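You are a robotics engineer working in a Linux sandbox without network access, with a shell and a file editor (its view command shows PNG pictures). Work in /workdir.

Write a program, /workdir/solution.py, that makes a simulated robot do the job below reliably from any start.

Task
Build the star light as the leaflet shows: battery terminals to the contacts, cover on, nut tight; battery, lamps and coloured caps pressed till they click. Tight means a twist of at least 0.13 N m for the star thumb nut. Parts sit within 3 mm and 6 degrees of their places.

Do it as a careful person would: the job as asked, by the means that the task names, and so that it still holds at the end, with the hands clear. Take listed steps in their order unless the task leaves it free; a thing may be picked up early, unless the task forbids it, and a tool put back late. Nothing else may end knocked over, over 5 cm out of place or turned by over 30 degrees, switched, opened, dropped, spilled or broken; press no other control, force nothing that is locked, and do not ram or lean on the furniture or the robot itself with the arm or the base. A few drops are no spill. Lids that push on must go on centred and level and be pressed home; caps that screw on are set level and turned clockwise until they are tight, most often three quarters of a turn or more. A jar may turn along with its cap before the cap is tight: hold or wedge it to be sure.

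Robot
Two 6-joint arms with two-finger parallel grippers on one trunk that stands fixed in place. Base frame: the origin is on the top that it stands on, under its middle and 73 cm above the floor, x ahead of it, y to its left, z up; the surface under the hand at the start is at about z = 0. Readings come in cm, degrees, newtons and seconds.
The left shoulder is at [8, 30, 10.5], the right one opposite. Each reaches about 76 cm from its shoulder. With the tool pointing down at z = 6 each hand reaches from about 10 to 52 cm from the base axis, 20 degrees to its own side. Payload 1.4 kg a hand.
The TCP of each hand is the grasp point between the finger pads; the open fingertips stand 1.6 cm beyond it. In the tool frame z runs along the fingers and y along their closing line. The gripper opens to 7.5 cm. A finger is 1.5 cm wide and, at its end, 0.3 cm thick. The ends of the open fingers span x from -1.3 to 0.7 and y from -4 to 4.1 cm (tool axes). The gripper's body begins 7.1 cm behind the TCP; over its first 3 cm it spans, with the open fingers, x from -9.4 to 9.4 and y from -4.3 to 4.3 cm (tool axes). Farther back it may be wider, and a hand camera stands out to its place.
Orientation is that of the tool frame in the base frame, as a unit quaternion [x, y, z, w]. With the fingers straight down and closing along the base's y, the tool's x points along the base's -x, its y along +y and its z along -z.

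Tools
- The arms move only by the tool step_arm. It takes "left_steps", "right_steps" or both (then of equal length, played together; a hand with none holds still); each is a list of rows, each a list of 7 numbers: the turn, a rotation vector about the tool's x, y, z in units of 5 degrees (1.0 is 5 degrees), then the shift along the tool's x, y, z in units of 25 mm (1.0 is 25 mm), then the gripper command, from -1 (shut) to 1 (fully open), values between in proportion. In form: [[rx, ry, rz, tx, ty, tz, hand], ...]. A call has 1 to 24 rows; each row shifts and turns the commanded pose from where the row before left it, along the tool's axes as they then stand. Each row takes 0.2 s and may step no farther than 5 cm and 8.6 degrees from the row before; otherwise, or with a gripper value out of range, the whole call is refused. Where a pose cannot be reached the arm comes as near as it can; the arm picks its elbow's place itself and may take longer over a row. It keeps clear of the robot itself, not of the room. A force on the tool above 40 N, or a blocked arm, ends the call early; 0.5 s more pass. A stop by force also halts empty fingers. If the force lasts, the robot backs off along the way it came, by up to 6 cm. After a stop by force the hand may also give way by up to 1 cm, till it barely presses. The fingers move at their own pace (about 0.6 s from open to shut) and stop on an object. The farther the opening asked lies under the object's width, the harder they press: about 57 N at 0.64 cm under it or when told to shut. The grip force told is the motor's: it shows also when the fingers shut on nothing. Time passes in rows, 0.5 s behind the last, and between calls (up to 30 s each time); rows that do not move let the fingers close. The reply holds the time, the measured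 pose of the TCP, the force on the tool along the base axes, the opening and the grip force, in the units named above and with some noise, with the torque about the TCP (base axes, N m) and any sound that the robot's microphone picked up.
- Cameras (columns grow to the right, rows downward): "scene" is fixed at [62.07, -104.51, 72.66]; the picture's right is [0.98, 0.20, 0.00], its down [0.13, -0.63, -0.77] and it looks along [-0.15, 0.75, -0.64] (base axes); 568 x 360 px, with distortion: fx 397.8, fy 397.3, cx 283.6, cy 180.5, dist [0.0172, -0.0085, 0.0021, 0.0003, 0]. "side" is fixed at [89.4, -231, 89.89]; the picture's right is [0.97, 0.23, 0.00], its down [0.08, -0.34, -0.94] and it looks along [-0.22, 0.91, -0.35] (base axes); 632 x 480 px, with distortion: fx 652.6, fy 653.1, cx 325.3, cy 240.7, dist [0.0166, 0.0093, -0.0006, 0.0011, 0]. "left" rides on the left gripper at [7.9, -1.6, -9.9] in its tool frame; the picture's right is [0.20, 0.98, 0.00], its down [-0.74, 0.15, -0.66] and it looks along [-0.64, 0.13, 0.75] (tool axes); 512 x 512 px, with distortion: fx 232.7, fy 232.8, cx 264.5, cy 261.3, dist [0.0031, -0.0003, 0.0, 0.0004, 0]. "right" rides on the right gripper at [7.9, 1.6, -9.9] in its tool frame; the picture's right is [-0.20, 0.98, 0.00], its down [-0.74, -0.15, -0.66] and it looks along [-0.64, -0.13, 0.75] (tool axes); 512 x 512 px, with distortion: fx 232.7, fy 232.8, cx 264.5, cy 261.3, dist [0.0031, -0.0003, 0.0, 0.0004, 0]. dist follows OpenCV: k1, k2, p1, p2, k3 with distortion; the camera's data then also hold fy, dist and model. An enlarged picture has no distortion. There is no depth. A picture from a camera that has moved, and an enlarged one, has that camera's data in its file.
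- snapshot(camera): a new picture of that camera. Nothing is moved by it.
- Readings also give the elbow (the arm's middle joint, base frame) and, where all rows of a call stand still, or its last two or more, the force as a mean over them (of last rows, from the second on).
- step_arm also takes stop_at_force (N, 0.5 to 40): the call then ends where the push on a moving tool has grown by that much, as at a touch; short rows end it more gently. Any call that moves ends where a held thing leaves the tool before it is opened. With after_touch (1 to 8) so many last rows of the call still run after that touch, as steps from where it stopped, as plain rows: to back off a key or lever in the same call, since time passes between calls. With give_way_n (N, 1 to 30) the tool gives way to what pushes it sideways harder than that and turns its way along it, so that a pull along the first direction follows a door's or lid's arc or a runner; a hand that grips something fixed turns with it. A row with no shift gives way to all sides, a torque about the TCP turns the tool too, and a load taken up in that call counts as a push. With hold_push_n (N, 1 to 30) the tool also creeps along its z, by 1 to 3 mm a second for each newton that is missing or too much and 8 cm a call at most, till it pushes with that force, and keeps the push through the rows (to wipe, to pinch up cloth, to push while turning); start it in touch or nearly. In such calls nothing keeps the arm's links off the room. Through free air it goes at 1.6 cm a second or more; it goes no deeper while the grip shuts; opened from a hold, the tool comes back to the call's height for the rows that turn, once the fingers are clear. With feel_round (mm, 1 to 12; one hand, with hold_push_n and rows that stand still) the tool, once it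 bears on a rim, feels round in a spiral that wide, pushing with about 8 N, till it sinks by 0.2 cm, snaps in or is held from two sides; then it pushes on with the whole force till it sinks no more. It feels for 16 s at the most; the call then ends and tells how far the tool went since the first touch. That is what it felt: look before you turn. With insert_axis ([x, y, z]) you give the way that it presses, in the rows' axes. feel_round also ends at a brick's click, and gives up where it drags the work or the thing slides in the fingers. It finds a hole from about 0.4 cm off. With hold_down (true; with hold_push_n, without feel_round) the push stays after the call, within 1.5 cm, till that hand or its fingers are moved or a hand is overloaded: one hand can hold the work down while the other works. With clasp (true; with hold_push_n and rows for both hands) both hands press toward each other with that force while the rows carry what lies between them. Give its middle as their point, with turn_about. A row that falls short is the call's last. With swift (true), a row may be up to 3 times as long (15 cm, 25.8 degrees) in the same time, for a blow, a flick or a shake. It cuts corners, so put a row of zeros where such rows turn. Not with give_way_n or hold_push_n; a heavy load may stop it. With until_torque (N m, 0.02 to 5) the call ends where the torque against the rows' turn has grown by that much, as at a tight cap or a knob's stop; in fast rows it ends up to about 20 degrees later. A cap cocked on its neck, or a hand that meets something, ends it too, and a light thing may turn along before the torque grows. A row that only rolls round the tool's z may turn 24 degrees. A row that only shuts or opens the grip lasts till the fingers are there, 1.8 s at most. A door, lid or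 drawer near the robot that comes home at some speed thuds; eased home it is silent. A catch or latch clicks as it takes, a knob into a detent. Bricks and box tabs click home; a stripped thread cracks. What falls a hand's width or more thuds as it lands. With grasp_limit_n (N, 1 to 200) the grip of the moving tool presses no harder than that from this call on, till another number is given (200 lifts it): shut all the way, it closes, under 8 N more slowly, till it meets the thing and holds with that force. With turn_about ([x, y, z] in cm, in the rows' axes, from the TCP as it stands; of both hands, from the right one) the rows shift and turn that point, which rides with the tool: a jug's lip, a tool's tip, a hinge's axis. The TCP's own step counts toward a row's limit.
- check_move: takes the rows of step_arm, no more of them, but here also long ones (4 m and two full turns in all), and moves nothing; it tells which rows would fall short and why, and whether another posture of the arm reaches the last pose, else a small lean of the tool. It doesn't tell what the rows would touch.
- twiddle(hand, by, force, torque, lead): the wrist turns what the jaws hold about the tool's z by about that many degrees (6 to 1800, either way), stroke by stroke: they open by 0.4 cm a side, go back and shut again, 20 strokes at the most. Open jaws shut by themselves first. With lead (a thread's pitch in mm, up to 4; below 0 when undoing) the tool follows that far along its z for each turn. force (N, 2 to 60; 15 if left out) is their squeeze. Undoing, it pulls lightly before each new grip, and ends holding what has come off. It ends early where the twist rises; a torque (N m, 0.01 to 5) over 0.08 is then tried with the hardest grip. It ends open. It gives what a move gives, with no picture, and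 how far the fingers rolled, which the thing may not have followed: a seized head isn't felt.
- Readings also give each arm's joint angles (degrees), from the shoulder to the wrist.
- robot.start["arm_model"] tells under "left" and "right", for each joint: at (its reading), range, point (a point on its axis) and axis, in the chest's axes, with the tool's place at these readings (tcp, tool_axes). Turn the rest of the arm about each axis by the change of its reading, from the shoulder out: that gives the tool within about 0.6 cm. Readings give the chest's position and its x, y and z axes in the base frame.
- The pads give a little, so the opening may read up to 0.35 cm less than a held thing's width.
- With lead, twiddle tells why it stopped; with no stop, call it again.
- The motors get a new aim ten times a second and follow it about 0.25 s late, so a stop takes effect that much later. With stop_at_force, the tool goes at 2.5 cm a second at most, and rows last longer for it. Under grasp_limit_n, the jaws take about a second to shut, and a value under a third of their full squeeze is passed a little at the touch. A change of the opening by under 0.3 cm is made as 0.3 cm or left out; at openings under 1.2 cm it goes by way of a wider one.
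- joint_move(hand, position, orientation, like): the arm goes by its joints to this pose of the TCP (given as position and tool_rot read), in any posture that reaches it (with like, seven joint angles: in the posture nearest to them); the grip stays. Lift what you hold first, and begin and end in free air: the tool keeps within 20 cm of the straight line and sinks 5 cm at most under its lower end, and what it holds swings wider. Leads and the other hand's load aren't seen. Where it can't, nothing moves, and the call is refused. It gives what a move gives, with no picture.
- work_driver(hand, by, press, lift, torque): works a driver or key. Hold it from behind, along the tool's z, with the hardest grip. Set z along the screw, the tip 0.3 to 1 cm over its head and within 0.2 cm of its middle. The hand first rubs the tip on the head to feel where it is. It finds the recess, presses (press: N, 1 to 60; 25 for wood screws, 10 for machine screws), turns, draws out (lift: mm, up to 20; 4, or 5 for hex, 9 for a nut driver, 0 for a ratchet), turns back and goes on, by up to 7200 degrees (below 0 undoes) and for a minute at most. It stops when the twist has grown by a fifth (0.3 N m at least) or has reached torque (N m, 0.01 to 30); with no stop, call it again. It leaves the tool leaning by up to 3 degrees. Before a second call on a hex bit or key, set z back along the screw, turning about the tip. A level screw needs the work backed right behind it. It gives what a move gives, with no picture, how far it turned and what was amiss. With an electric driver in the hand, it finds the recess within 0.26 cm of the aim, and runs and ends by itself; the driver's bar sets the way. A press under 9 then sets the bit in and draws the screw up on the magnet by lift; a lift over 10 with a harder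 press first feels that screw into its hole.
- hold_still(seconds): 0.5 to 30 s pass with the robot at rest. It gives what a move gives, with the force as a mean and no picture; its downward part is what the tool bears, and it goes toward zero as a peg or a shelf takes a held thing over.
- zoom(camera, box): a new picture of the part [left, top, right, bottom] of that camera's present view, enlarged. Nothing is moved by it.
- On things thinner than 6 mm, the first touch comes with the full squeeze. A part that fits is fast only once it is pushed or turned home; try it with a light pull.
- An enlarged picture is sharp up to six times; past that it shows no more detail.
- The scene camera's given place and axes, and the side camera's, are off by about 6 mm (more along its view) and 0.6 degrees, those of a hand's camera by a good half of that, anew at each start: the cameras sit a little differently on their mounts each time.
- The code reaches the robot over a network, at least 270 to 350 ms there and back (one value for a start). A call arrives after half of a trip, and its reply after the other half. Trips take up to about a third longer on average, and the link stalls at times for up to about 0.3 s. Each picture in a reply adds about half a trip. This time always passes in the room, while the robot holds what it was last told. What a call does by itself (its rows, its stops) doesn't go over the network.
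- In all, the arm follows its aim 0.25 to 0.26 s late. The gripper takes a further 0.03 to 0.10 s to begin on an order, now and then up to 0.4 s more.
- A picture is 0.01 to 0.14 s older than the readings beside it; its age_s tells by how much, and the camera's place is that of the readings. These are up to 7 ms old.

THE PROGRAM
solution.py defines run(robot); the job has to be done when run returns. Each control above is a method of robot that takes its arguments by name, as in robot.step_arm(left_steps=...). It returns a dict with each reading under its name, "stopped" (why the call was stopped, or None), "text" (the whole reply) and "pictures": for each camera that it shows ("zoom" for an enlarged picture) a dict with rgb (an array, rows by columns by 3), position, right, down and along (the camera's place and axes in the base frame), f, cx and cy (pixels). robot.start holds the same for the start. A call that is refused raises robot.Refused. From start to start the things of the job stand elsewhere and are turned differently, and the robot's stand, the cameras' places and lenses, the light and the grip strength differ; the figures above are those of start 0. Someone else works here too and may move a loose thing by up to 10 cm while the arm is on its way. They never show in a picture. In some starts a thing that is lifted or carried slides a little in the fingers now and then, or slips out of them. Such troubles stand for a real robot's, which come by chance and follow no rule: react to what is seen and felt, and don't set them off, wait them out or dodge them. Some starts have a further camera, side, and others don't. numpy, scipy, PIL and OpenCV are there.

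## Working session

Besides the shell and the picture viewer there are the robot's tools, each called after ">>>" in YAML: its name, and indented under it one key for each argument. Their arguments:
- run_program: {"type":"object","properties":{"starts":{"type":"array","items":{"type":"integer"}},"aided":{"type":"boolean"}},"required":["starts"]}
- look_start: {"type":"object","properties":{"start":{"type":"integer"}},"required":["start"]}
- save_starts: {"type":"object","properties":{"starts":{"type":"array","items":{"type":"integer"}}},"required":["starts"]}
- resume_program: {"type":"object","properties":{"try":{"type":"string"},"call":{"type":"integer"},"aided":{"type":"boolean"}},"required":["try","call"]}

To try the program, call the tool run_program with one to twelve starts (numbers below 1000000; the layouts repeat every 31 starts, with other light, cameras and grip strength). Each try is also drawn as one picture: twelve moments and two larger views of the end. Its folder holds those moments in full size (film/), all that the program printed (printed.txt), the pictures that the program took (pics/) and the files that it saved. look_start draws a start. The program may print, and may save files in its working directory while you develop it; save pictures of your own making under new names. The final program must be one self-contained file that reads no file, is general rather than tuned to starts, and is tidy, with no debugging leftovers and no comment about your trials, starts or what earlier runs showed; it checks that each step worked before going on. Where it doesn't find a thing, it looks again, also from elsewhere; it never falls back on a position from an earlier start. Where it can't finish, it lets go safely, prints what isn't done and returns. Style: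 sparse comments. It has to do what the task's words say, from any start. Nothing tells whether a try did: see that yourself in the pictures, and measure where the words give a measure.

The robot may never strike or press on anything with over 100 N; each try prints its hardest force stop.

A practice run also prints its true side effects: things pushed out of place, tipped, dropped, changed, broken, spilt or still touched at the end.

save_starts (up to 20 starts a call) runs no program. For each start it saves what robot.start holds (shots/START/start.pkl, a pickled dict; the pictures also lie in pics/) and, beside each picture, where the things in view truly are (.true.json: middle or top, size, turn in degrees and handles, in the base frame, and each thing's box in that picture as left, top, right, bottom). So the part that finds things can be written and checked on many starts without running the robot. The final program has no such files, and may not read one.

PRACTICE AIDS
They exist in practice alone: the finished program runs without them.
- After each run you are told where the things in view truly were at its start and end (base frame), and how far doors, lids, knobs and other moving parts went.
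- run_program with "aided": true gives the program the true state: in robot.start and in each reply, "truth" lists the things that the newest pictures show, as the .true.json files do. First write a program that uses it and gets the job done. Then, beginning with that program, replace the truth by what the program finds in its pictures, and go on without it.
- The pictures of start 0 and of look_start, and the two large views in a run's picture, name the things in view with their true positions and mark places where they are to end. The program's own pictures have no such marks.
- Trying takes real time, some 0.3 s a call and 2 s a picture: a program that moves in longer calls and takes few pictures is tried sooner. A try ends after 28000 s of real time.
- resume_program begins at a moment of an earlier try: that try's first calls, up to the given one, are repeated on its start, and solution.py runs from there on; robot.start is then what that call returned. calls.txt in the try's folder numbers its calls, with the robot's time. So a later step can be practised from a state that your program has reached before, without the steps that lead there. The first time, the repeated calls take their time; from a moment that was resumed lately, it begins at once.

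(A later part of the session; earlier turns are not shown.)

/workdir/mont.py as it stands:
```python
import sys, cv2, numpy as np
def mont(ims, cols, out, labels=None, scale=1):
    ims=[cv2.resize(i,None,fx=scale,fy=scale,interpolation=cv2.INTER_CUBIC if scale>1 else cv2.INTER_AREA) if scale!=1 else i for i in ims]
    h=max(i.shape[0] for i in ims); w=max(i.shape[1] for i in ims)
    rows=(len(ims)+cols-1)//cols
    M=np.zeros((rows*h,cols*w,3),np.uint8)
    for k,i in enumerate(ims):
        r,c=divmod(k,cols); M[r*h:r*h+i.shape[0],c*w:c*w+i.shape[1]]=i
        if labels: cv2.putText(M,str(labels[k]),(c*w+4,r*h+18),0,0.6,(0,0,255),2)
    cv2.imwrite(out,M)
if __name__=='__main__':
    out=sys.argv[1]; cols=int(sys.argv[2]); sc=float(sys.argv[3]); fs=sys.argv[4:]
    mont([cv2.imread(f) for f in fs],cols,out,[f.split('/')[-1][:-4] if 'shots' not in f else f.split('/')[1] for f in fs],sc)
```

```bash
cd /workdir && ls -la . src dev runs shots | head -120 && cat build.py
```

```text
.:
total 56
drwxr-xr-x  9 agent agent 4096 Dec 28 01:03 .
drwxr-xr-x 22 root  root  4096 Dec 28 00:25 ..
-rw-r--r--  1 agent agent  220 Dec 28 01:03 build.py
drwxr-xr-x  3 agent agent 4096 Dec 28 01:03 dev
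-rw-r--r--  1 agent agent  802 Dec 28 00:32 mont.py
drwxr-xr-x  2 agent agent 4096 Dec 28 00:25 pics
drwxr-xr-x  7 agent agent 4096 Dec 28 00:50 runs
drwxr-xr-x 38 agent agent 4096 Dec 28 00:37 shots
-rw-r--r--  1 agent agent 1668 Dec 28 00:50 solution.py
drwxr-xr-x  2 agent agent 4096 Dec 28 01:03 src
drwxr-xr-x  3 agent agent 4096 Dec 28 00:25 start0
-rw-r--r--  1 agent agent  821 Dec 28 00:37 tab.py
drwxr-xr-x  2 agent agent 4096 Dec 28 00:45 view

dev:
total 148
drwxr-xr-x 3 agent agent  4096 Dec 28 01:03 .
drwxr-xr-x 9 agent agent  4096 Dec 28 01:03 ..
drwxr-xr-x 2 agent agent  4096 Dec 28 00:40 __pycache__
-rw-r--r-- 1 agent agent  1531 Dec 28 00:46 ba.py
-rw-r--r-- 1 agent agent 19682 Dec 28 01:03 core.py
-rw-r--r-- 1 agent agent  2401 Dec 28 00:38 kin.py
-rw-r--r-- 1 agent agent  2892 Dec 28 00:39 lib.py
-rw-r--r-- 1 agent agent   915 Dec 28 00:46 t1.py
-rw-r--r-- 1 agent agent 31133 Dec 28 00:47 t2.pkl
-rw-r--r-- 1 agent agent   871 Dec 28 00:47 t2.py
-rw-r--r-- 1 agent agent 29602 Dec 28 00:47 t3.pkl
-rw-r--r-- 1 agent agent  1137 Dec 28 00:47 t3.py
-rw-r--r-- 1 agent agent  1992 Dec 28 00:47 t4.py
-rw-r--r-- 1 agent agent  1533 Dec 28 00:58 t5.py
-rw-r--r-- 1 agent agent  1484 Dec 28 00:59 t6.py
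-rw-r--r-- 1 agent agent   859 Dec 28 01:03 t7.py
-rw-r--r-- 1 agent agent  2620 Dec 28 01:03 util.py
-rw-r--r-- 1 agent agent  7417 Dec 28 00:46 vis0.py

runs:
total 28
drwxr-xr-x 7 agent agent 4096 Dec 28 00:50 .
drwxr-xr-x 9 agent agent 4096 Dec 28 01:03 ..
drwxr-xr-x 4 agent agent 4096 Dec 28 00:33 003_start0
drwxr-xr-x 4 agent agent 4096 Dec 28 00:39 005_start1
drwxr-xr-x 4 agent agent 4096 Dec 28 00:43 006_start20
drwxr-xr-x 4 agent agent 4096 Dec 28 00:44 006_start3
drwxr-xr-x 4 agent agent 4096 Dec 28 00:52 007_start20

shots:
total 152
drwxr-xr-x 38 agent agent 4096 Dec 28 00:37 .
drwxr-xr-x  9 agent agent 4096 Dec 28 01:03 ..
drwxr-xr-x  3 agent agent 4096 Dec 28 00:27 0
drwxr-xr-x  3 agent agent 4096 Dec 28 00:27 1
drwxr-xr-x  3 agent agent 4096 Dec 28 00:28 10
drwxr-xr-x  3 agent agent 4096 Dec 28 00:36 1000
drwxr-xr-x  3 agent agent 4096 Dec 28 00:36 1001
drwxr-xr-x  3 agent agent 4096 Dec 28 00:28 11
drwxr-xr-x  3 agent agent 4096 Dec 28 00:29 12
drwxr-xr-x  3 agent agent 4096 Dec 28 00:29 13
drwxr-xr-x  3 agent agent 4096 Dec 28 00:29 14
drwxr-xr-x  3 agent agent 4096 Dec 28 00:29 15
drwxr-xr-x  3 agent agent 4096 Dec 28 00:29 16
drwxr-xr-x  3 agent agent 4096 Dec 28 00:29 17
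drwxr-xr-x  3 agent agent 4096 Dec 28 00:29 18
drwxr-xr-x  3 agent agent 4096 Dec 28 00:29 19
drwxr-xr-x  3 agent agent 4096 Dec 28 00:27 2
drwxr-xr-x  3 agent agent 4096 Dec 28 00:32 20
drwxr-xr-x  3 agent agent 4096 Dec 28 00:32 21
drwxr-xr-x  3 agent agent 4096 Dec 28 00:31 22
drwxr-xr-x  3 agent agent 4096 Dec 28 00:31 23
drwxr-xr-x  3 agent agent 4096 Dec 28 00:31 24
drwxr-xr-x  3 agent agent 4096 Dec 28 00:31 25
drwxr-xr-x  3 agent agent 4096 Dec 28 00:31 26
drwxr-xr-x  3 agent agent 4096 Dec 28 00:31 27
drwxr-xr-x  3 agent agent 4096 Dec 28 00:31 28
drwxr-xr-x  3 agent agent 4096 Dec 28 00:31 29
drwxr-xr-x  3 agent agent 4096 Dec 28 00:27 3
drwxr-xr-x  3 agent agent 4096 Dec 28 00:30 30
drwxr-xr-x  3 agent agent 4096 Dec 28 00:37 31
drwxr-xr-x  3 agent agent 4096 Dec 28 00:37 32
drwxr-xr-x  3 agent agent 4096 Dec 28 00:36 33
drwxr-xr-x  3 agent agent 4096 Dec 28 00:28 4
drwxr-xr-x  3 agent agent 4096 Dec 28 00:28 6
drwxr-xr-x  3 agent agent 4096 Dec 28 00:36 62
drwxr-xr-x  3 agent agent 4096 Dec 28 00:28 7
drwxr-xr-x  3 agent agent 4096 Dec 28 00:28 8
drwxr-xr-x  3 agent agent 4096 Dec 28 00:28 9

src:
total 32
drwxr-xr-x 2 agent agent 4096 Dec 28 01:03 .
drwxr-xr-x 9 agent agent 4096 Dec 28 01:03 ..
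-rw-r--r-- 1 agent agent 4096 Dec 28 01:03 a_geometry.py
-rw-r--r-- 1 agent agent 5935 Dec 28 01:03 b_models.py
-rw-r--r-- 1 agent agent 9647 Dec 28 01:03 c_vision.py
import glob,sys
src="\n\n".join(open(f).read().rstrip()+"\n" for f in sorted(glob.glob('/workdir/src/*.py')))
open('/workdir/dev/core.py','w').write(src)
if 'sol' in sys.argv: open('/workdir/solution.py','w').write(src)
```

```bash
cd /workdir && cat src/a_geometry.py src/b_models.py
```

```text
"""Builds the star light: battery, cover, nut, lamps, caps. Units: cm, degrees, newtons."""
import os

for _name in ("OMP_NUM_THREADS", "OPENBLAS_NUM_THREADS"):
    os.environ.setdefault(_name, "1")

import itertools
from functools import cached_property

import cv2
import numpy as np
from scipy.ndimage import gaussian_filter1d
from scipy.optimize import least_squares
from scipy.spatial import ConvexHull
from scipy.spatial.transform import Rotation

DEG = np.pi / 180
X, Y, Z = np.eye(3)


# ---------------------------------------------------------------- geometry

def rot(axis, angle):
    vec = np.asarray(axis, float) * np.asarray(angle, float)[..., None] * DEG
    return Rotation.from_rotvec(vec.reshape(-1, 3)).as_matrix().reshape(vec.shape[:-1] + (3, 3))


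def pose(R=np.eye(3), p=(0, 0, 0)):
    R, p = np.asarray(R, float), np.asarray(p, float)
    T = np.zeros(np.broadcast_shapes(R.shape[:-2], p.shape[:-1]) + (4, 4))
    T[..., :3, :3], T[..., :3, 3], T[..., 3, 3] = R, p, 1
    return T


def shift(x=0.0, y=0.0, z=0.0):
    return pose(p=(x, y, z))


def inv(T):
    R = np.swapaxes(T[..., :3, :3], -1, -2)
    return pose(R, -(R @ T[..., :3, 3:])[..., 0])


def apply(T, points):
    points = np.asarray(points, float)
    if points.ndim == 1:
        return T[..., :3, :3] @ points + T[..., :3, 3]
    return points @ np.swapaxes(T[..., :3, :3], -1, -2) + T[..., None, :3, 3]


def twist(x):
    return pose(rot(x[3:6], 1.0), x[:3])


def untwist(T):
    return np.concatenate([T[..., :3, 3], Rotation.from_matrix(T[..., :3, :3]).as_rotvec() / DEG], -1)


def unit(v):
    v = np.asarray(v, float)
    return v / np.maximum(np.linalg.norm(v, axis=-1, keepdims=True), 1e-9)


def norm(v):
    return np.linalg.norm(v, axis=-1)


def angle_between(a, b):
    return np.arccos(np.clip((unit(a) * unit(b)).sum(-1), -1, 1)) / DEG


def heading(v):
    return np.arctan2(v[..., 1], v[..., 0]) / DEG


def swing(a, b):
    """The shortest rotation that takes direction a to direction b."""
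    return rot(unit(np.cross(a, b)), angle_between(a, b))


def blend(A, B, t):
    turn = untwist(inv(A) @ B)[3:]
    t = np.asarray(t, float)
    return pose(A[:3, :3] @ rot(turn, t), A[:3, 3] + t[..., None] * (B[:3, 3] - A[:3, 3]))


def grid(*axes):
    return np.array(list(itertools.product(*axes)), float).T


# -------------------------------------------------------------- kinematics

UPPER, FORE, BEND, WRIST = 26.4, 25.224, 13.76, 7.4
TOOL = np.array([4.4, 0, 16.63])
LOW = np.array([-140, -85, 17, -86, 18, -115.0])
HIGH = np.array([165, 112, 170, 86, 162, 115.0])


def forward(base, q):
    """Tool pose, and the places of elbow, wrist pitch joint, wrist motor and wrist centre."""
    q = np.moveaxis(np.asarray(q, float), -1, 0)
    A = rot(Z, q[0])
    elbow = base + 2 * A[..., 0] + UPPER * (A @ rot(Y, q[1]))[..., 2]
    pitch = elbow + FORE * (A @ rot(Y, q[1] + q[2] - BEND))[..., 2]
    B = A @ rot(Y, q[1] + q[2] + q[3])
    centre = pitch + WRIST * B[..., 2]
    R = B @ rot(X, q[4] - 90) @ rot(Z, q[5])
    return pose(R, centre + R @ TOOL), np.stack([elbow, pitch, centre - 5.5 * B[..., 0], centre], -2)


def inverse(base, T):
    """Joint angles of a tool pose; NaN where it is out of reach."""
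    R = T[..., :3, :3]
    w = T[..., :3, 3] - R @ TOOL - base
    yaw = heading(w)
    M = rot(Z, -yaw) @ R
    pitch = np.arctan2(M[..., 0, 2], M[..., 2, 2]) / DEG % 360
    M = rot(Y, -pitch) @ M
    side = np.arctan2(-M[..., 1, 2], M[..., 2, 2]) / DEG
    roll = heading((rot(X, -side) @ M)[..., 0])
    r = np.hypot(w[..., 0], w[..., 1]) - 2 - WRIST * np.sin(pitch * DEG)
    h = w[..., 2] - WRIST * np.cos(pitch * DEG)
    c = (r * r + h * h - UPPER ** 2 - FORE ** 2) / (2 * UPPER * FORE)
    bend = np.arccos(np.where(np.abs(c) <= 1, c, np.nan))
    shoulder = (np.arctan2(r, h) - np.arctan2(FORE * np.sin(bend), UPPER + FORE * np.cos(bend))) / DEG
    elbow = bend / DEG + BEND
    return np.stack([yaw, shoulder, elbow, pitch - shoulder - elbow, side + 90, roll], -1)


def leeway(q):
    return np.nan_to_num(np.minimum(q - LOW, HIGH - q).min(-1), nan=-99.0)
# ------------------------------------------------------------------ models

GOLD, WHITE, GREY, BLACK = (190, 150, 55), (215, 210, 200), (135, 135, 135), (50, 50, 50)
MAT, WOOD, METAL, CREAM = (115, 125, 128), (225, 185, 120), (150, 148, 145), (205, 200, 160)
TEAL, NAVY, BAND, BRASS = (55, 150, 140), (35, 95, 135), (190, 165, 60), (180, 135, 45)
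CAP_COLOURS = {"red": (205, 45, 40), "green": (65, 155, 60), "yellow": (225, 190, 45),
               "blue": (55, 110, 190), "pink": (225, 125, 160)}

# The kit's frame lies under the star's middle, x towards the stud, y away from the label.
BOARD_TOP, FLOOR, WALL_TOP, SOCKET_TOP, STUD_TOP = 0.9, 2.35, 3.02, 3.52, 5.7
STUD_X, SOCKET_RING = 2.8, 8.83
# The leaflet's view from above: direction of each colour's socket.
SOCKETS = {"red": 90, "green": 18, "yellow": -54, "blue": -126, "pink": 162}


class Solid:
    """A convex piece of one colour; traced pieces give edges to fit on."""

    def __init__(self, points, colour, traced=True):
        self.points, self.colour, self.traced = np.array(points, float), colour, traced
        hull = ConvexHull(self.points)
        self.planes = np.unique(hull.equations.round(6), axis=0)
        edges = np.array([(*np.delete(corners, k), i, j)
                          for i, corners in enumerate(hull.simplices) for k, j in enumerate(hull.neighbors[i])
                          if j > i and hull.equations[i, :3] @ hull.equations[j, :3] < 0.9999])
        self.ends, self.sides = edges[:, :2], hull.equations[edges[:, 2:]]
        self.middle = self.points.mean(0)
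        self.radius = norm(self.points - self.middle).max()


class Body:
    def __init__(self, solids, T=np.eye(4)):
        self.solids, self.T = solids, T

    @property
    def p(self):
        return self.T[:3, 3]

    @cached_property
    def points(self):
        return np.vstack([s.points for s in self.solids])

    def at(self, T):
        return Body(self.solids, T)


def box(x0, x1, y0, y1, z0, z1):
    return grid((x0, x1), (y0, y1), (z0, z1)).T


def lathe(profile, at=(0, 0), sides=24):
    a = np.arange(sides) * 2 * np.pi / sides
    return np.vstack([np.c_[at[0] + r * np.cos(a), at[1] + r * np.sin(a), np.full(sides, z)] for r, z in profile])


def polar(radius, angle):
    return radius * np.array([np.cos(angle * DEG), np.sin(angle * DEG)])


def kit_solids():
    rim = [polar(7.93 if k % 2 else 15.85, 90 + 36 * k) for k in range(10)]
    solids = []
    for k, a in enumerate(rim):
        b = rim[k - 1]
        n = 0.154 * unit((b - a)[::-1] * (1, -1))
        solids.append(Solid([(*(e + s * n), z) for e in (a, b) for s in (1, -1) for z in (BOARD_TOP, WALL_TOP)], GOLD))
        if k % 2 == 0:
            kite = (a, b, rim[k + 1], (0, 0))
            solids.append(Solid([(*e, z) for e in kite for z in (BOARD_TOP, FLOOR)], WHITE, False))
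    for angle in SOCKETS.values():
        ring = [(1.566, FLOOR), (1.566, SOCKET_TOP - 0.15), (1.42, SOCKET_TOP)]
        solids.append(Solid(lathe(ring, polar(SOCKET_RING, angle)), GREY))
    for piece in ((-3.7, 1.82, 1.365, 1.61), (-3.7, 1.82, -1.61, -1.365), (1.58, 1.82, -1.61, 1.61)):
        solids.append(Solid(box(*piece, FLOOR, 2.72), BLACK))
    return solids + [
        Solid(box(-3.7, -3.4, -1.78, 1.78, FLOOR, 3.7), None, False),
        Solid(box(-1.4, 1.4, -7.32, -5.83, FLOOR, FLOOR + 0.1), BLACK),
        Solid(lathe([(0.245, FLOOR), (0.245, STUD_TOP - 0.2), (0.15, STUD_TOP)], (STUD_X, 0), 12), (165, 165, 165)),
        Solid(box(*PRM['board'], 0.8, BOARD_TOP), MAT),
        Solid(box(*PRM['board'], 0, 0.8), (170, 130, 80), False),
        Solid(box(*PRM['rack'], BOARD_TOP, 2.1), WOOD),
        Solid(box(-100, 61, -41, 39, -2, 0), WOOD, False)]


PRM = dict(board=[-34, 34, -14.9, 17.1], rack=[-33, -10.6, 10.5, 13.5],
           lamp=[0.47, -0.5, 0.79, 0.55, 0.69, 0.8, 0.58, 1.2, 0.3, 0.38],
           cap=[1.88, 0.9, 1.7, 1.55, 1.3, 2.05, 0.75, 1.62], nut=[1.18, 0.7, 0.27],
           battery=[-2.1, -1.2, 2.4, 1.3, 0.85, 0.65, 0.33], cover=[4, 2, 1.15, 2.8, 0.33])


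def lamp_solids():
    a = PRM['lamp']
    return [Solid(lathe([(a[9], -1.5), (a[0], -1.4), (a[0], a[1])]), METAL),
            Solid(lathe([(a[2], a[1]), (a[2], a[3])]), WHITE),
            Solid(lathe([(a[4], a[3]), (a[4], a[5]), (a[6], a[7]), (a[8], 1.5)]), CREAM)]


def cap_solids(colour):
    a = PRM['cap']
    return [Solid(lathe([(a[0], -2.3), (a[0], a[1]), (a[2], a[3]), (a[4], a[5]), (a[6], 2.3)]), colour),
            Solid(lathe([(a[7], -2.32), (a[7], -2.29)]), np.multiply(colour, 0.4))]


def nut_solids():
    a = PRM['nut']
    return [Solid(lathe([(a[0], -a[1]), (a[0], a[1])]), BRASS),
            Solid(lathe([(a[2], -a[1] - 0.01), (a[2], a[1] + 0.01)], sides=12), (55, 35, 15))]


def battery_solids():
    a = PRM['battery']
    studs = [Solid(lathe([(a[6], -2.4), (a[6], a[0])], (0, s * a[5]), 12)[:, ::-1], METAL) for s in (1, -1)]
    return [Solid(box(a[0], a[2], -a[3], a[3], -a[4], a[4]), NAVY),
            Solid(box(a[0] + 0.03, a[1], 0.08 - a[3], a[3] - 0.08, a[4] - 0.01, a[4] + 0.01), BAND)] + studs


def cover_solids():
    a = PRM['cover']
    return [Solid(box(-a[0], a[0], -a[1], a[1], -a[2], a[2]), TEAL),
            Solid(lathe([(a[4], a[2] - 0.01), (a[4], a[2] + 0.01)], (a[3], 0), 12), (15, 45, 40))]


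def finger_points(side, gap):
    """Corners of a finger's blade and of its root, in the tool's frame."""
    blade = [(0.45, 0, 1.5), (-0.6, 0, 1.5), (0.45, 0.3, 1.5), (-0.6, 0.3, 1.5), (0.55, 0.2, -3.4),
             (-5.0, 0.2, -3.4), (0.55, 1.9, -3.4), (-5.0, 1.9, -3.4)]
    root = blade[4:] + [(x, y, z) for x in (0.55, -9.5) for y in (0.4, 3.1) for z in (-5.1, -6.9)]
    return [(np.array(piece) + (0, gap / 2, 0)) * (1, side, 1) for piece in (blade, root)]


def hand_solids(gap):
    pieces = finger_points(1, gap) + finger_points(-1, gap) + [box(-9.5, 0.7, -4.5, 4.5, -14, -6.2)]
    return [Solid(piece, BLACK, False) for piece in pieces]
```

```bash
cd /workdir && cat src/c_vision.py dev/util.py dev/lib.py dev/t7.py
```

```text
# ------------------------------------------------------------------ vision

OPPONENT = np.array([[0.2, 0.2, 0.2], [0.8, -0.8, 0], [0.5, 0.5, -1]], np.float32)
UNKNOWN = (140, 135, 125)


def camera_pose(picture):
    axes = np.c_[picture["right"], picture["down"], picture["along"]]
    return pose(Rotation.from_matrix(axes).as_matrix(), picture["position"])


class View:
    """An undistorted picture with its camera's pose and the hand that is in its way."""

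    def __init__(self, picture):
        self.T, self.f, self.hand = camera_pose(picture), float(picture["f"]), []
        self.centre = np.array([picture["cx"], picture["cy"]], float) - 0.5
        self.rgb = np.ascontiguousarray(picture["rgb"][..., :3])
        if picture.get("dist") is not None:
            ideal = np.array([[self.f, 0, self.centre[0]], [0, self.f, self.centre[1]], [0, 0, 1]])
            real = ideal * [[1, 1, 1], [1, picture.get("fy", self.f) / self.f, 1], [1, 1, 1]]
            self.rgb = cv2.undistort(self.rgb, real, np.array(picture["dist"], float), None, ideal)
        self.size = np.array(self.rgb.shape[1::-1])

    @cached_property
    def features(self):
        return self.rgb.astype(np.float32) @ OPPONENT.T

    def project(self, points):
        local = apply(inv(self.T), points)
        return local[..., :2] / np.maximum(local[..., 2:], 1e-3) * self.f + self.centre

    def rays(self, pixels):
        return np.c_[(pixels - self.centre) / self.f, np.ones(len(pixels))] @ self.T[:3, :3].T

    def inside(self, pixels, border=3):
        return ((pixels > border) & (pixels < self.size - 1 - border)).all(-1)

    def scale(self, point):
        return self.f / apply(inv(self.T), point)[2]


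def cast(bodies, origin, rays):
    """For each ray the first solid met (100 * body + solid, or -1), its colour and the depth."""
    depth, owner = np.full(len(rays), np.inf), np.full(len(rays), -1)
    colour = np.tile(np.array(UNKNOWN, float), (len(rays), 1))
    square = (rays * rays).sum(1)
    for b, body in enumerate(bodies):
        o, d = apply(inv(body.T), origin), rays @ body.T[:3, :3]
        for k, solid in enumerate(body.solids):
            m = solid.middle - o
            near = np.nonzero(m @ m - (d @ m) ** 2 / square < solid.radius ** 2)[0]
            if not len(near):
                continue
            slope = d[near] @ solid.planes[:, :3].T
            t = -(solid.planes[:, :3] @ o + solid.planes[:, 3]) / np.where(np.abs(slope) < 1e-9, 1e-9, slope)
            enter, leave = np.where(slope < 0, t, -np.inf).max(1), np.where(slope >= 0, t, np.inf).min(1)
            hit = (enter < leave) & (enter > 0) & (enter < depth[near])
            at = near[hit]
            depth[at], owner[at] = enter[hit], 100 * b + k
            colour[at] = np.nan if solid.colour is None else solid.colour
    return owner, colour, depth


def outline(body, view, others, step):
    """Visible silhouette points of a body: places, picture normals, expected contrast, origin."""
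    eye, ahead = apply(inv(body.T), view.T[:3, 3]), view.T[:3, 2] @ body.T[:3, :3]
    rows = [np.zeros((0, 9))]
    for k, solid in enumerate(body.solids):
        facing = solid.sides @ np.r_[eye, 1]
        ends = solid.ends[(facing[:, 0] * facing[:, 1] < 0) & ((solid.points - eye) @ ahead > 1)[solid.ends].any(1)]
        if not solid.traced or not len(ends):
            continue
        a, b = apply(body.T, solid.points)[ends.T]
        near, far = ((e - view.T[:3, 3]) @ view.T[:3, 2] for e in (a, b))
        length = np.minimum(norm(b - a) * view.f / np.maximum((near + far) / 2, 10), 2500)
        total = np.r_[0, np.cumsum(length)]
        along = np.arange(step / 2, total[-1], step)
        e = np.searchsorted(total, along) - 1
        t = ((along - total[e]) / length[e])[:, None]
        places = a[e] + t * (b - a)[e]
        out = np.cross(places - view.T[:3, 3], (b - a)[e])
        out *= np.sign((out * (places - apply(body.T, solid.middle))).sum(1))[:, None]
        rows.append(np.c_[places, unit((out @ view.T[:3, :3])[:, :2]), np.full(len(e), k), ends[e], t])
    rows = np.vstack(rows)
    rows = rows[view.inside(view.project(rows[:, :3]))]
    pixels, normals, n = view.project(rows[:, :3]), rows[:, 3:5], len(rows)
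    rays = view.rays(np.vstack([pixels - 1.2 * normals, pixels + 1.2 * normals]))
    owner, colour, depth = cast([body] + others + view.hand, view.T[:3, 3], rays)
    contrast = (colour[n:] - colour[:n]) @ OPPONENT.T
    seen = (owner[:n] == rows[:, 5]) & (np.nan_to_num(norm(contrast)) > 10)
    seen &= (owner[n:] < 100) | (depth[n:] > depth[:n] - 1)
    return rows[seen, :3], normals[seen], contrast[seen], rows[seen, 5:]


def edge_response(view, pixels, normals, contrast, reach, blur):
    """How well the picture shows the expected contrast at each offset along each normal."""
    offsets = np.arange(-reach - 3, reach + 4)[None, :, None]
    strip = 0
    for aside in (-1.2, 0, 1.2):
        at = ((pixels + aside * normals[:, ::-1] * (1, -1))[:, None] + offsets * normals[:, None]).astype(np.float32)
        strip = strip + cv2.remap(view.features, at[..., 0], at[..., 1], cv2.INTER_LINEAR,
                                  borderMode=cv2.BORDER_REPLICATE)
    slope = gaussian_filter1d(strip, blur, axis=1, order=1)[:, 3:-3] * blur
    agreed = np.maximum((slope * unit(contrast)[:, None]).sum(2), 0)
    return agreed ** 3 / (norm(slope) + 1) ** 2 / np.clip(norm(contrast), 20, 60)[:, None]


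def nearest_edges(response, reach):
    offsets, rows = np.arange(-reach, reach + 1), np.arange(len(response))
    peak = np.zeros(response.shape, bool)
    peak[:, 1:-1] = (response[:, 1:-1] >= response[:, :-2]) & (response[:, 1:-1] > response[:, 2:])
    merit = peak * np.minimum(response, 0.9) * np.exp(-1.1 * (offsets / reach) ** 2)
    j = np.clip(merit.argmax(1), 1, 2 * reach - 1)
    a, b, c = response[rows, j - 1], response[rows, j], response[rows, j + 1]
    found = offsets[j] + np.clip(0.5 * (a - c) / np.minimum(a - 2 * b + c, -1e-6), -0.5, 0.5)
    return found, np.where(peak[rows, j] & (b > 0.12), np.minimum(b / 0.45, 1), 0)


def edge_jacobian(view, places, normals, frame):
    local = apply(inv(view.T), places)
    pull = np.c_[normals, -(normals * local[:, :2]).sum(1) / local[:, 2]] * view.f / local[:, 2:]
    pull = pull @ view.T[:3, :3].T @ frame[:3, :3]
    return np.c_[pull, np.cross(apply(inv(frame), places), pull) * DEG]


class Fit:
    """Moves a body until its outline lies on the pictures' edges.

    sigma is the prior spread of the move in `frame`; slack that of each camera's own error.
    Reaches of 10 px and more are searched at random, shorter ones solved by least squares.
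    """

    def __init__(self, body, views, others, sigma, frame=None, reaches=(24, 12, 6, 4, 3), slack=0.0, step=5):
        frame = pose(p=body.p) if frame is None else frame
        self.T, self.support, self.count, self.information = body.T, 0.0, 0, np.zeros((6, 6))
        spread = np.r_[sigma, np.repeat([max(slack * abs(v.scale(body.p)), 1e-3) for v in views], 2)]
        x, rng = np.zeros(len(spread)), np.random.default_rng(0)
        for reach in reaches:
            rows, responses = [], []
            for k, view in enumerate(views):
                places, normals, contrast, _ = outline(body.at(self.T), view, others, step)
                if not len(places):
                    continue
                own = slice(6 + 2 * k, 8 + 2 * k)
                J = np.zeros((len(places), len(x)))
                J[:, :6], J[:, own] = edge_jacobian(view, places, normals, frame @ shift(*x[:3])), normals
                rows.append(J)
                responses.append(edge_response(view, view.project(places) + x[own], normals, contrast, reach,
                                               1 + reach / 24))
            if sum(map(len, rows)) < 8:
                self.support = 0.0
                return
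            J, response = np.vstack(rows), np.vstack(responses)
            if reach >= 10:
                x = x + self.search(J, response, reach, x, spread, rng)
            else:
                x = x + self.solve(J, response, reach, x, spread)
            self.T = frame @ twist(x) @ inv(frame) @ body.T
        self.move = x[:6]

    @staticmethod
    def search(J, response, reach, x, spread, rng):
        cover = np.linalg.inv(np.diag(spread ** -2.0) + J.T @ J / len(J) * (2.5 / reach) ** 2)
        mean, rows = np.zeros(len(x)), np.arange(len(J))
        for blur in np.array([1 / 6, 1 / 9, 1 / 14, 1 / 20]) * reach:
            merit = gaussian_filter1d(np.minimum(response, 0.6), max(blur, 0.8), axis=1) * max(blur, 1)
            merit[:, [0, -1]] = merit.mean()
            trials = mean + rng.standard_normal((700, len(x))) @ np.linalg.cholesky(cover).T
            score = merit[rows, np.clip(np.rint(trials @ J.T).astype(int) + reach, 0, 2 * reach)].mean(1)
            best = trials[np.argsort(0.004 * (((x + trials) / spread) ** 2).sum(1) - score)[:30]]
            mean, cover = best[:8].mean(0), np.cov(best.T) + 0.05 * cover
        return mean

    def solve(self, J, response, reach, x, spread):
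        found, strength = nearest_edges(response, reach)
        move, noise = np.zeros(len(x)), 1.5 * max(1.0, len(J) / 150) ** 0.5
        for _ in range(5):
            weight = strength / (1 + ((found - J @ move) / max(1.2, reach / 3)) ** 2) ** 2
            H = J.T @ (J * weight[:, None]) / noise ** 2
            move = np.linalg.solve(H + np.diag(spread ** -2.0), J.T @ (weight * found) / noise ** 2 - x / spread ** 2)
        self.support, self.count, self.information = weight.mean(), len(J), H[:6, :6]
        return move
import sys,json,glob,pickle,time
sys.path[:0]=['/workdir/dev','/workdir']
from core import *
import core
from mont import mont
np.set_printoptions(suppress=True,linewidth=200,precision=2)
def loadpic(p):
    c=json.load(open(p[:-4]+'.json'));c['rgb']=cv2.imread(p)[:,:,::-1].copy();return c
def load(run):
    out=[];f=open(run+'/calls.pkl','rb')
    while True:
        try: out.append(pickle.load(f))
        except EOFError: return out
def draw(v,bodies,others=(),sc=1,col=(0,0,255),step=5,im=None):
    if im is None: im=cv2.resize(v.rgb[:,:,::-1],None,fx=sc,fy=sc,interpolation=cv2.INTER_CUBIC if sc>=1 else cv2.INTER_AREA)
    for b in bodies:
        P,n,c,_=outline(b,v,list(others),step)
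        if not len(P): continue
        f,w=nearest_edges(edge_response(v,v.project(P),n,c,3,1.1),3);w=w/(1+(f/1.2)**2)**2
        for p,ww in zip((v.project(P)+.5)*sc-.5,w): cv2.circle(im,tuple(np.rint(p*16).astype(int)),10,(0,220,0) if ww>.25 else col,-1,cv2.LINE_AA,4)
    return im
def bundle(make,key,items,free,reaches=(6,4,3,3),psig=.2):
    """items: [view,T,others,sigma,frame or None]; refines PRM[key][free] and poses"""
    n=len(free);P=core.PRM[key]
    X0=[it[1].copy() for it in items]
    for L in reaches:
        S=make();dS=[]
        for j in free: P[j]+=1e-3;dS.append(np.vstack([s.points for s in make()]));P[j]-=1e-3
        V0=np.vstack([s.points for s in S]);off=np.cumsum([0]+[len(s.points) for s in S]);B=[]
        for v,T,o,sg,F in items:
            pl,nn,c,src=outline(Body(S,T),v,o,4);F=pose(p=T[:3,3]) if F is None else F
            J=edge_jacobian(v,pl,nn,F);k,ia,ib=src[:,:3].astype(int).T;t=src[:,3:]
            K=np.array([((((d-V0)[off[k]+ia]*(1-t)+(d-V0)[off[k]+ib]*t)@T[:3,:3].T@F[:3,:3])*J[:,:3]).sum(1)*1e3 for d in dS]).T
            B.append((J,K,*nearest_edges(edge_response(v,v.project(pl),nn,c,L,1+L/24),L),F))
        x=np.zeros(n+6*len(items))
        for it in range(6):
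            H=np.zeros((len(x),)*2);g=np.zeros(len(x));H[:n,:n]=np.eye(n)/psig**2;q=[]
            for i,(J,K,d,w,F) in enumerate(B):
                ix=np.r_[0:n,n+6*i:n+6*i+6];M=np.c_[K,J];r=d-M@x[ix];W=w/(1+(r/max(1,L/(2+it)))**2)**2
                H[np.ix_(ix,ix)]+=M.T@(M*W[:,None]);g[ix]+=M.T@(W*d);e=untwist(inv(F)@items[i][1]@inv(X0[i])@F);s=np.array(items[i][3])
                H[ix[n:],ix[n:]]+=9/s**2;g[ix[n:]]-=9*e/s**2;q.append(W.mean())
            x=np.linalg.solve(H,g)
        for a,j in enumerate(free): P[j]+=x[a]
        for i,it in enumerate(items): F=B[i][4];it[1]=F@twist(x[n+6*i:n+6*i+6])@inv(F)@it[1]
    print(key,np.round(P,3).tolist(),'support',np.round(np.mean(q),2))
import sys,time,pickle
sys.path.insert(0,'/workdir/dev')
from kin import *
np.set_printoptions(suppress=True,linewidth=200,precision=2)
class Arm:
    def __init__(s,robot,h):
        s.robot=robot;s.h=h;s.r=robot.start;s.cmd=read_T(s.r,h);s.g=s.r[h+'_grip_width']/3.75-1
    @property
    def T(s): return read_T(s.r,s.h)
    @property
    def q(s): return read_q(s.r,s.h)
    def rows(s,path):
        out=[];c=s.cmd
        for T in path:
            d=inv(c)@T
            out.append([float(v) for v in np.r_[Rot.from_matrix(d[:3,:3]).as_rotvec()/D/5,d[:3,3]/2.5,s.g]]);c=T
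        return out
    def play(s,path,**kw):
        for i in range(0,len(path),24):
            p=path[i:i+24]
            s.r=s.robot.step_arm(**{s.h+'_steps':s.rows(p)},**kw);s.cmd=p[-1]
            if s.r['stopped']: print('STOP',s.r['stopped']);break
        return s.r
    def line(s,T,v=2.5,w=7,still=0,**kw):
        d=dT(s.cmd,T);n=max(1,int(np.ceil(max(np.linalg.norm(d[:3])/v,np.linalg.norm(d[3:])/w))))
        return s.play([pose(rv(d[3:]*D*k/n)@s.cmd[:3,:3],s.cmd[:3,3]+d[:3]*k/n) for k in range(1,n+1)]+[T]*still,**kw)
    def joint(s,T,v=3.5,w=7,still=0):
        a=ik(s.h,s.cmd);b=ik(s.h,T);n=1
        while True:
            P=[fk(s.h,a+(b-a)*k/n) for k in range(n+1)]
            if all(np.linalg.norm(dT(x,y)[:3])<v and np.linalg.norm(dT(x,y)[3:])<w for x,y in zip(P,P[1:])): break
            n+=1
        return s.play(P[1:]+[T]*still)
class Rec:
    """wraps robot, records all replies (pictures lie in pics/)"""
    def __init__(s,robot):
        s.robot=robot;s.start=robot.start;s.Refused=robot.Refused;s.n=0;s.f=open('calls.pkl','wb');s.save('start',{},robot.start)
    def save(s,name,kw,r):
        d={k:v for k,v in r.items() if k!='pictures'};d['pictures']={k:{a:b for a,b in v.items() if a!='rgb'} for k,v in r['pictures'].items()}
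        pickle.dump((s.n,name,kw,d),s.f);s.f.flush();s.n+=1
    def __getattr__(s,name):
        def call(**kw):
            r=getattr(s.robot,name)(**kw);s.save(name,kw,r);return r
        return call
def load(run):
    out=[];f=open(run+'/calls.pkl','rb')
    while True:
        try: out.append(pickle.load(f))
        except EOFError: return out
def proj(c,P):
    d=np.atleast_2d(P)-c['position'];z=d@c['along']
    return np.c_[c['cx']+c['f']*(d@c['right'])/z,c['cy']+c['f']*(d@c['down'])/z],z
def zoom_at(robot,cam,c,P,size):
    uv,z=proj(c,P);u,v=uv[0];H,W=c['rgb'].shape[:2];h=c['f']*size/z[0]/2;w=h*W/H
    u=min(max(u,w),W-w);v=min(max(v,h),H-h)
    return robot.zoom(camera=cam,box=[int(max(0,u-w)),int(max(0,v-h)),int(min(W,u+w)),int(min(H,v+h))])
def cam_now(c0,T0,T):
    d=T@inv(T0);c=dict(c0);c['position']=d[:3,:3]@c0['position']+d[:3,3]
    for k in('right','down','along'): c[k]=d[:3,:3]@c0[k]
    return c
_log=None
def log(*a):
    global _log
    if _log is None: _log=open('log.txt','w')
    print(*a,file=_log,flush=True)
from util import *
o=pickle.load(open('/workdir/dev/t3.pkl','rb'));items=[]
kit=Body(kit_solids());hand=hand_solids(7.5)
M=pose(Rotation.from_matrix([[-.2035,-.738,-.643],[.979,-.1535,-.134],[0,-.657,.754]]).as_matrix(),[7.9,1.66,-9.92])
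t=time.time();sup=[]
for f,(T0,T) in o.items():
    v=View(loadpic(f));v.T=T0;v.hand=[Body(hand,T0@inv(M))]
    ft=Fit(kit,[v],[],[.7,.7,.7,2.5,2.5,2.5],v.T,(48,24,12,6,4,3));sup.append(ft.support)
    e=untwist(inv(T)@inv(ft.T)@T0)
    if np.abs(e).max()>.3: print(f,e,ft.support)
    v.T=T;v.hand=[Body(hand,T@inv(M))];items.append([v,np.eye(4),[],[.02]*3+[.05]*3,T])
print(time.time()-t,np.array(sup))
bundle(kit_solids,'board',items,[0,1,2,3],(8,6,4,3));bundle(kit_solids,'rack',items,[0,1,2,3],(8,6,4,3))
mont([draw(items[k][0],[Body(kit_solids(),items[k][1])]) for k in (3,14,28,45,52,70)],3,'/workdir/view/a.png')
```

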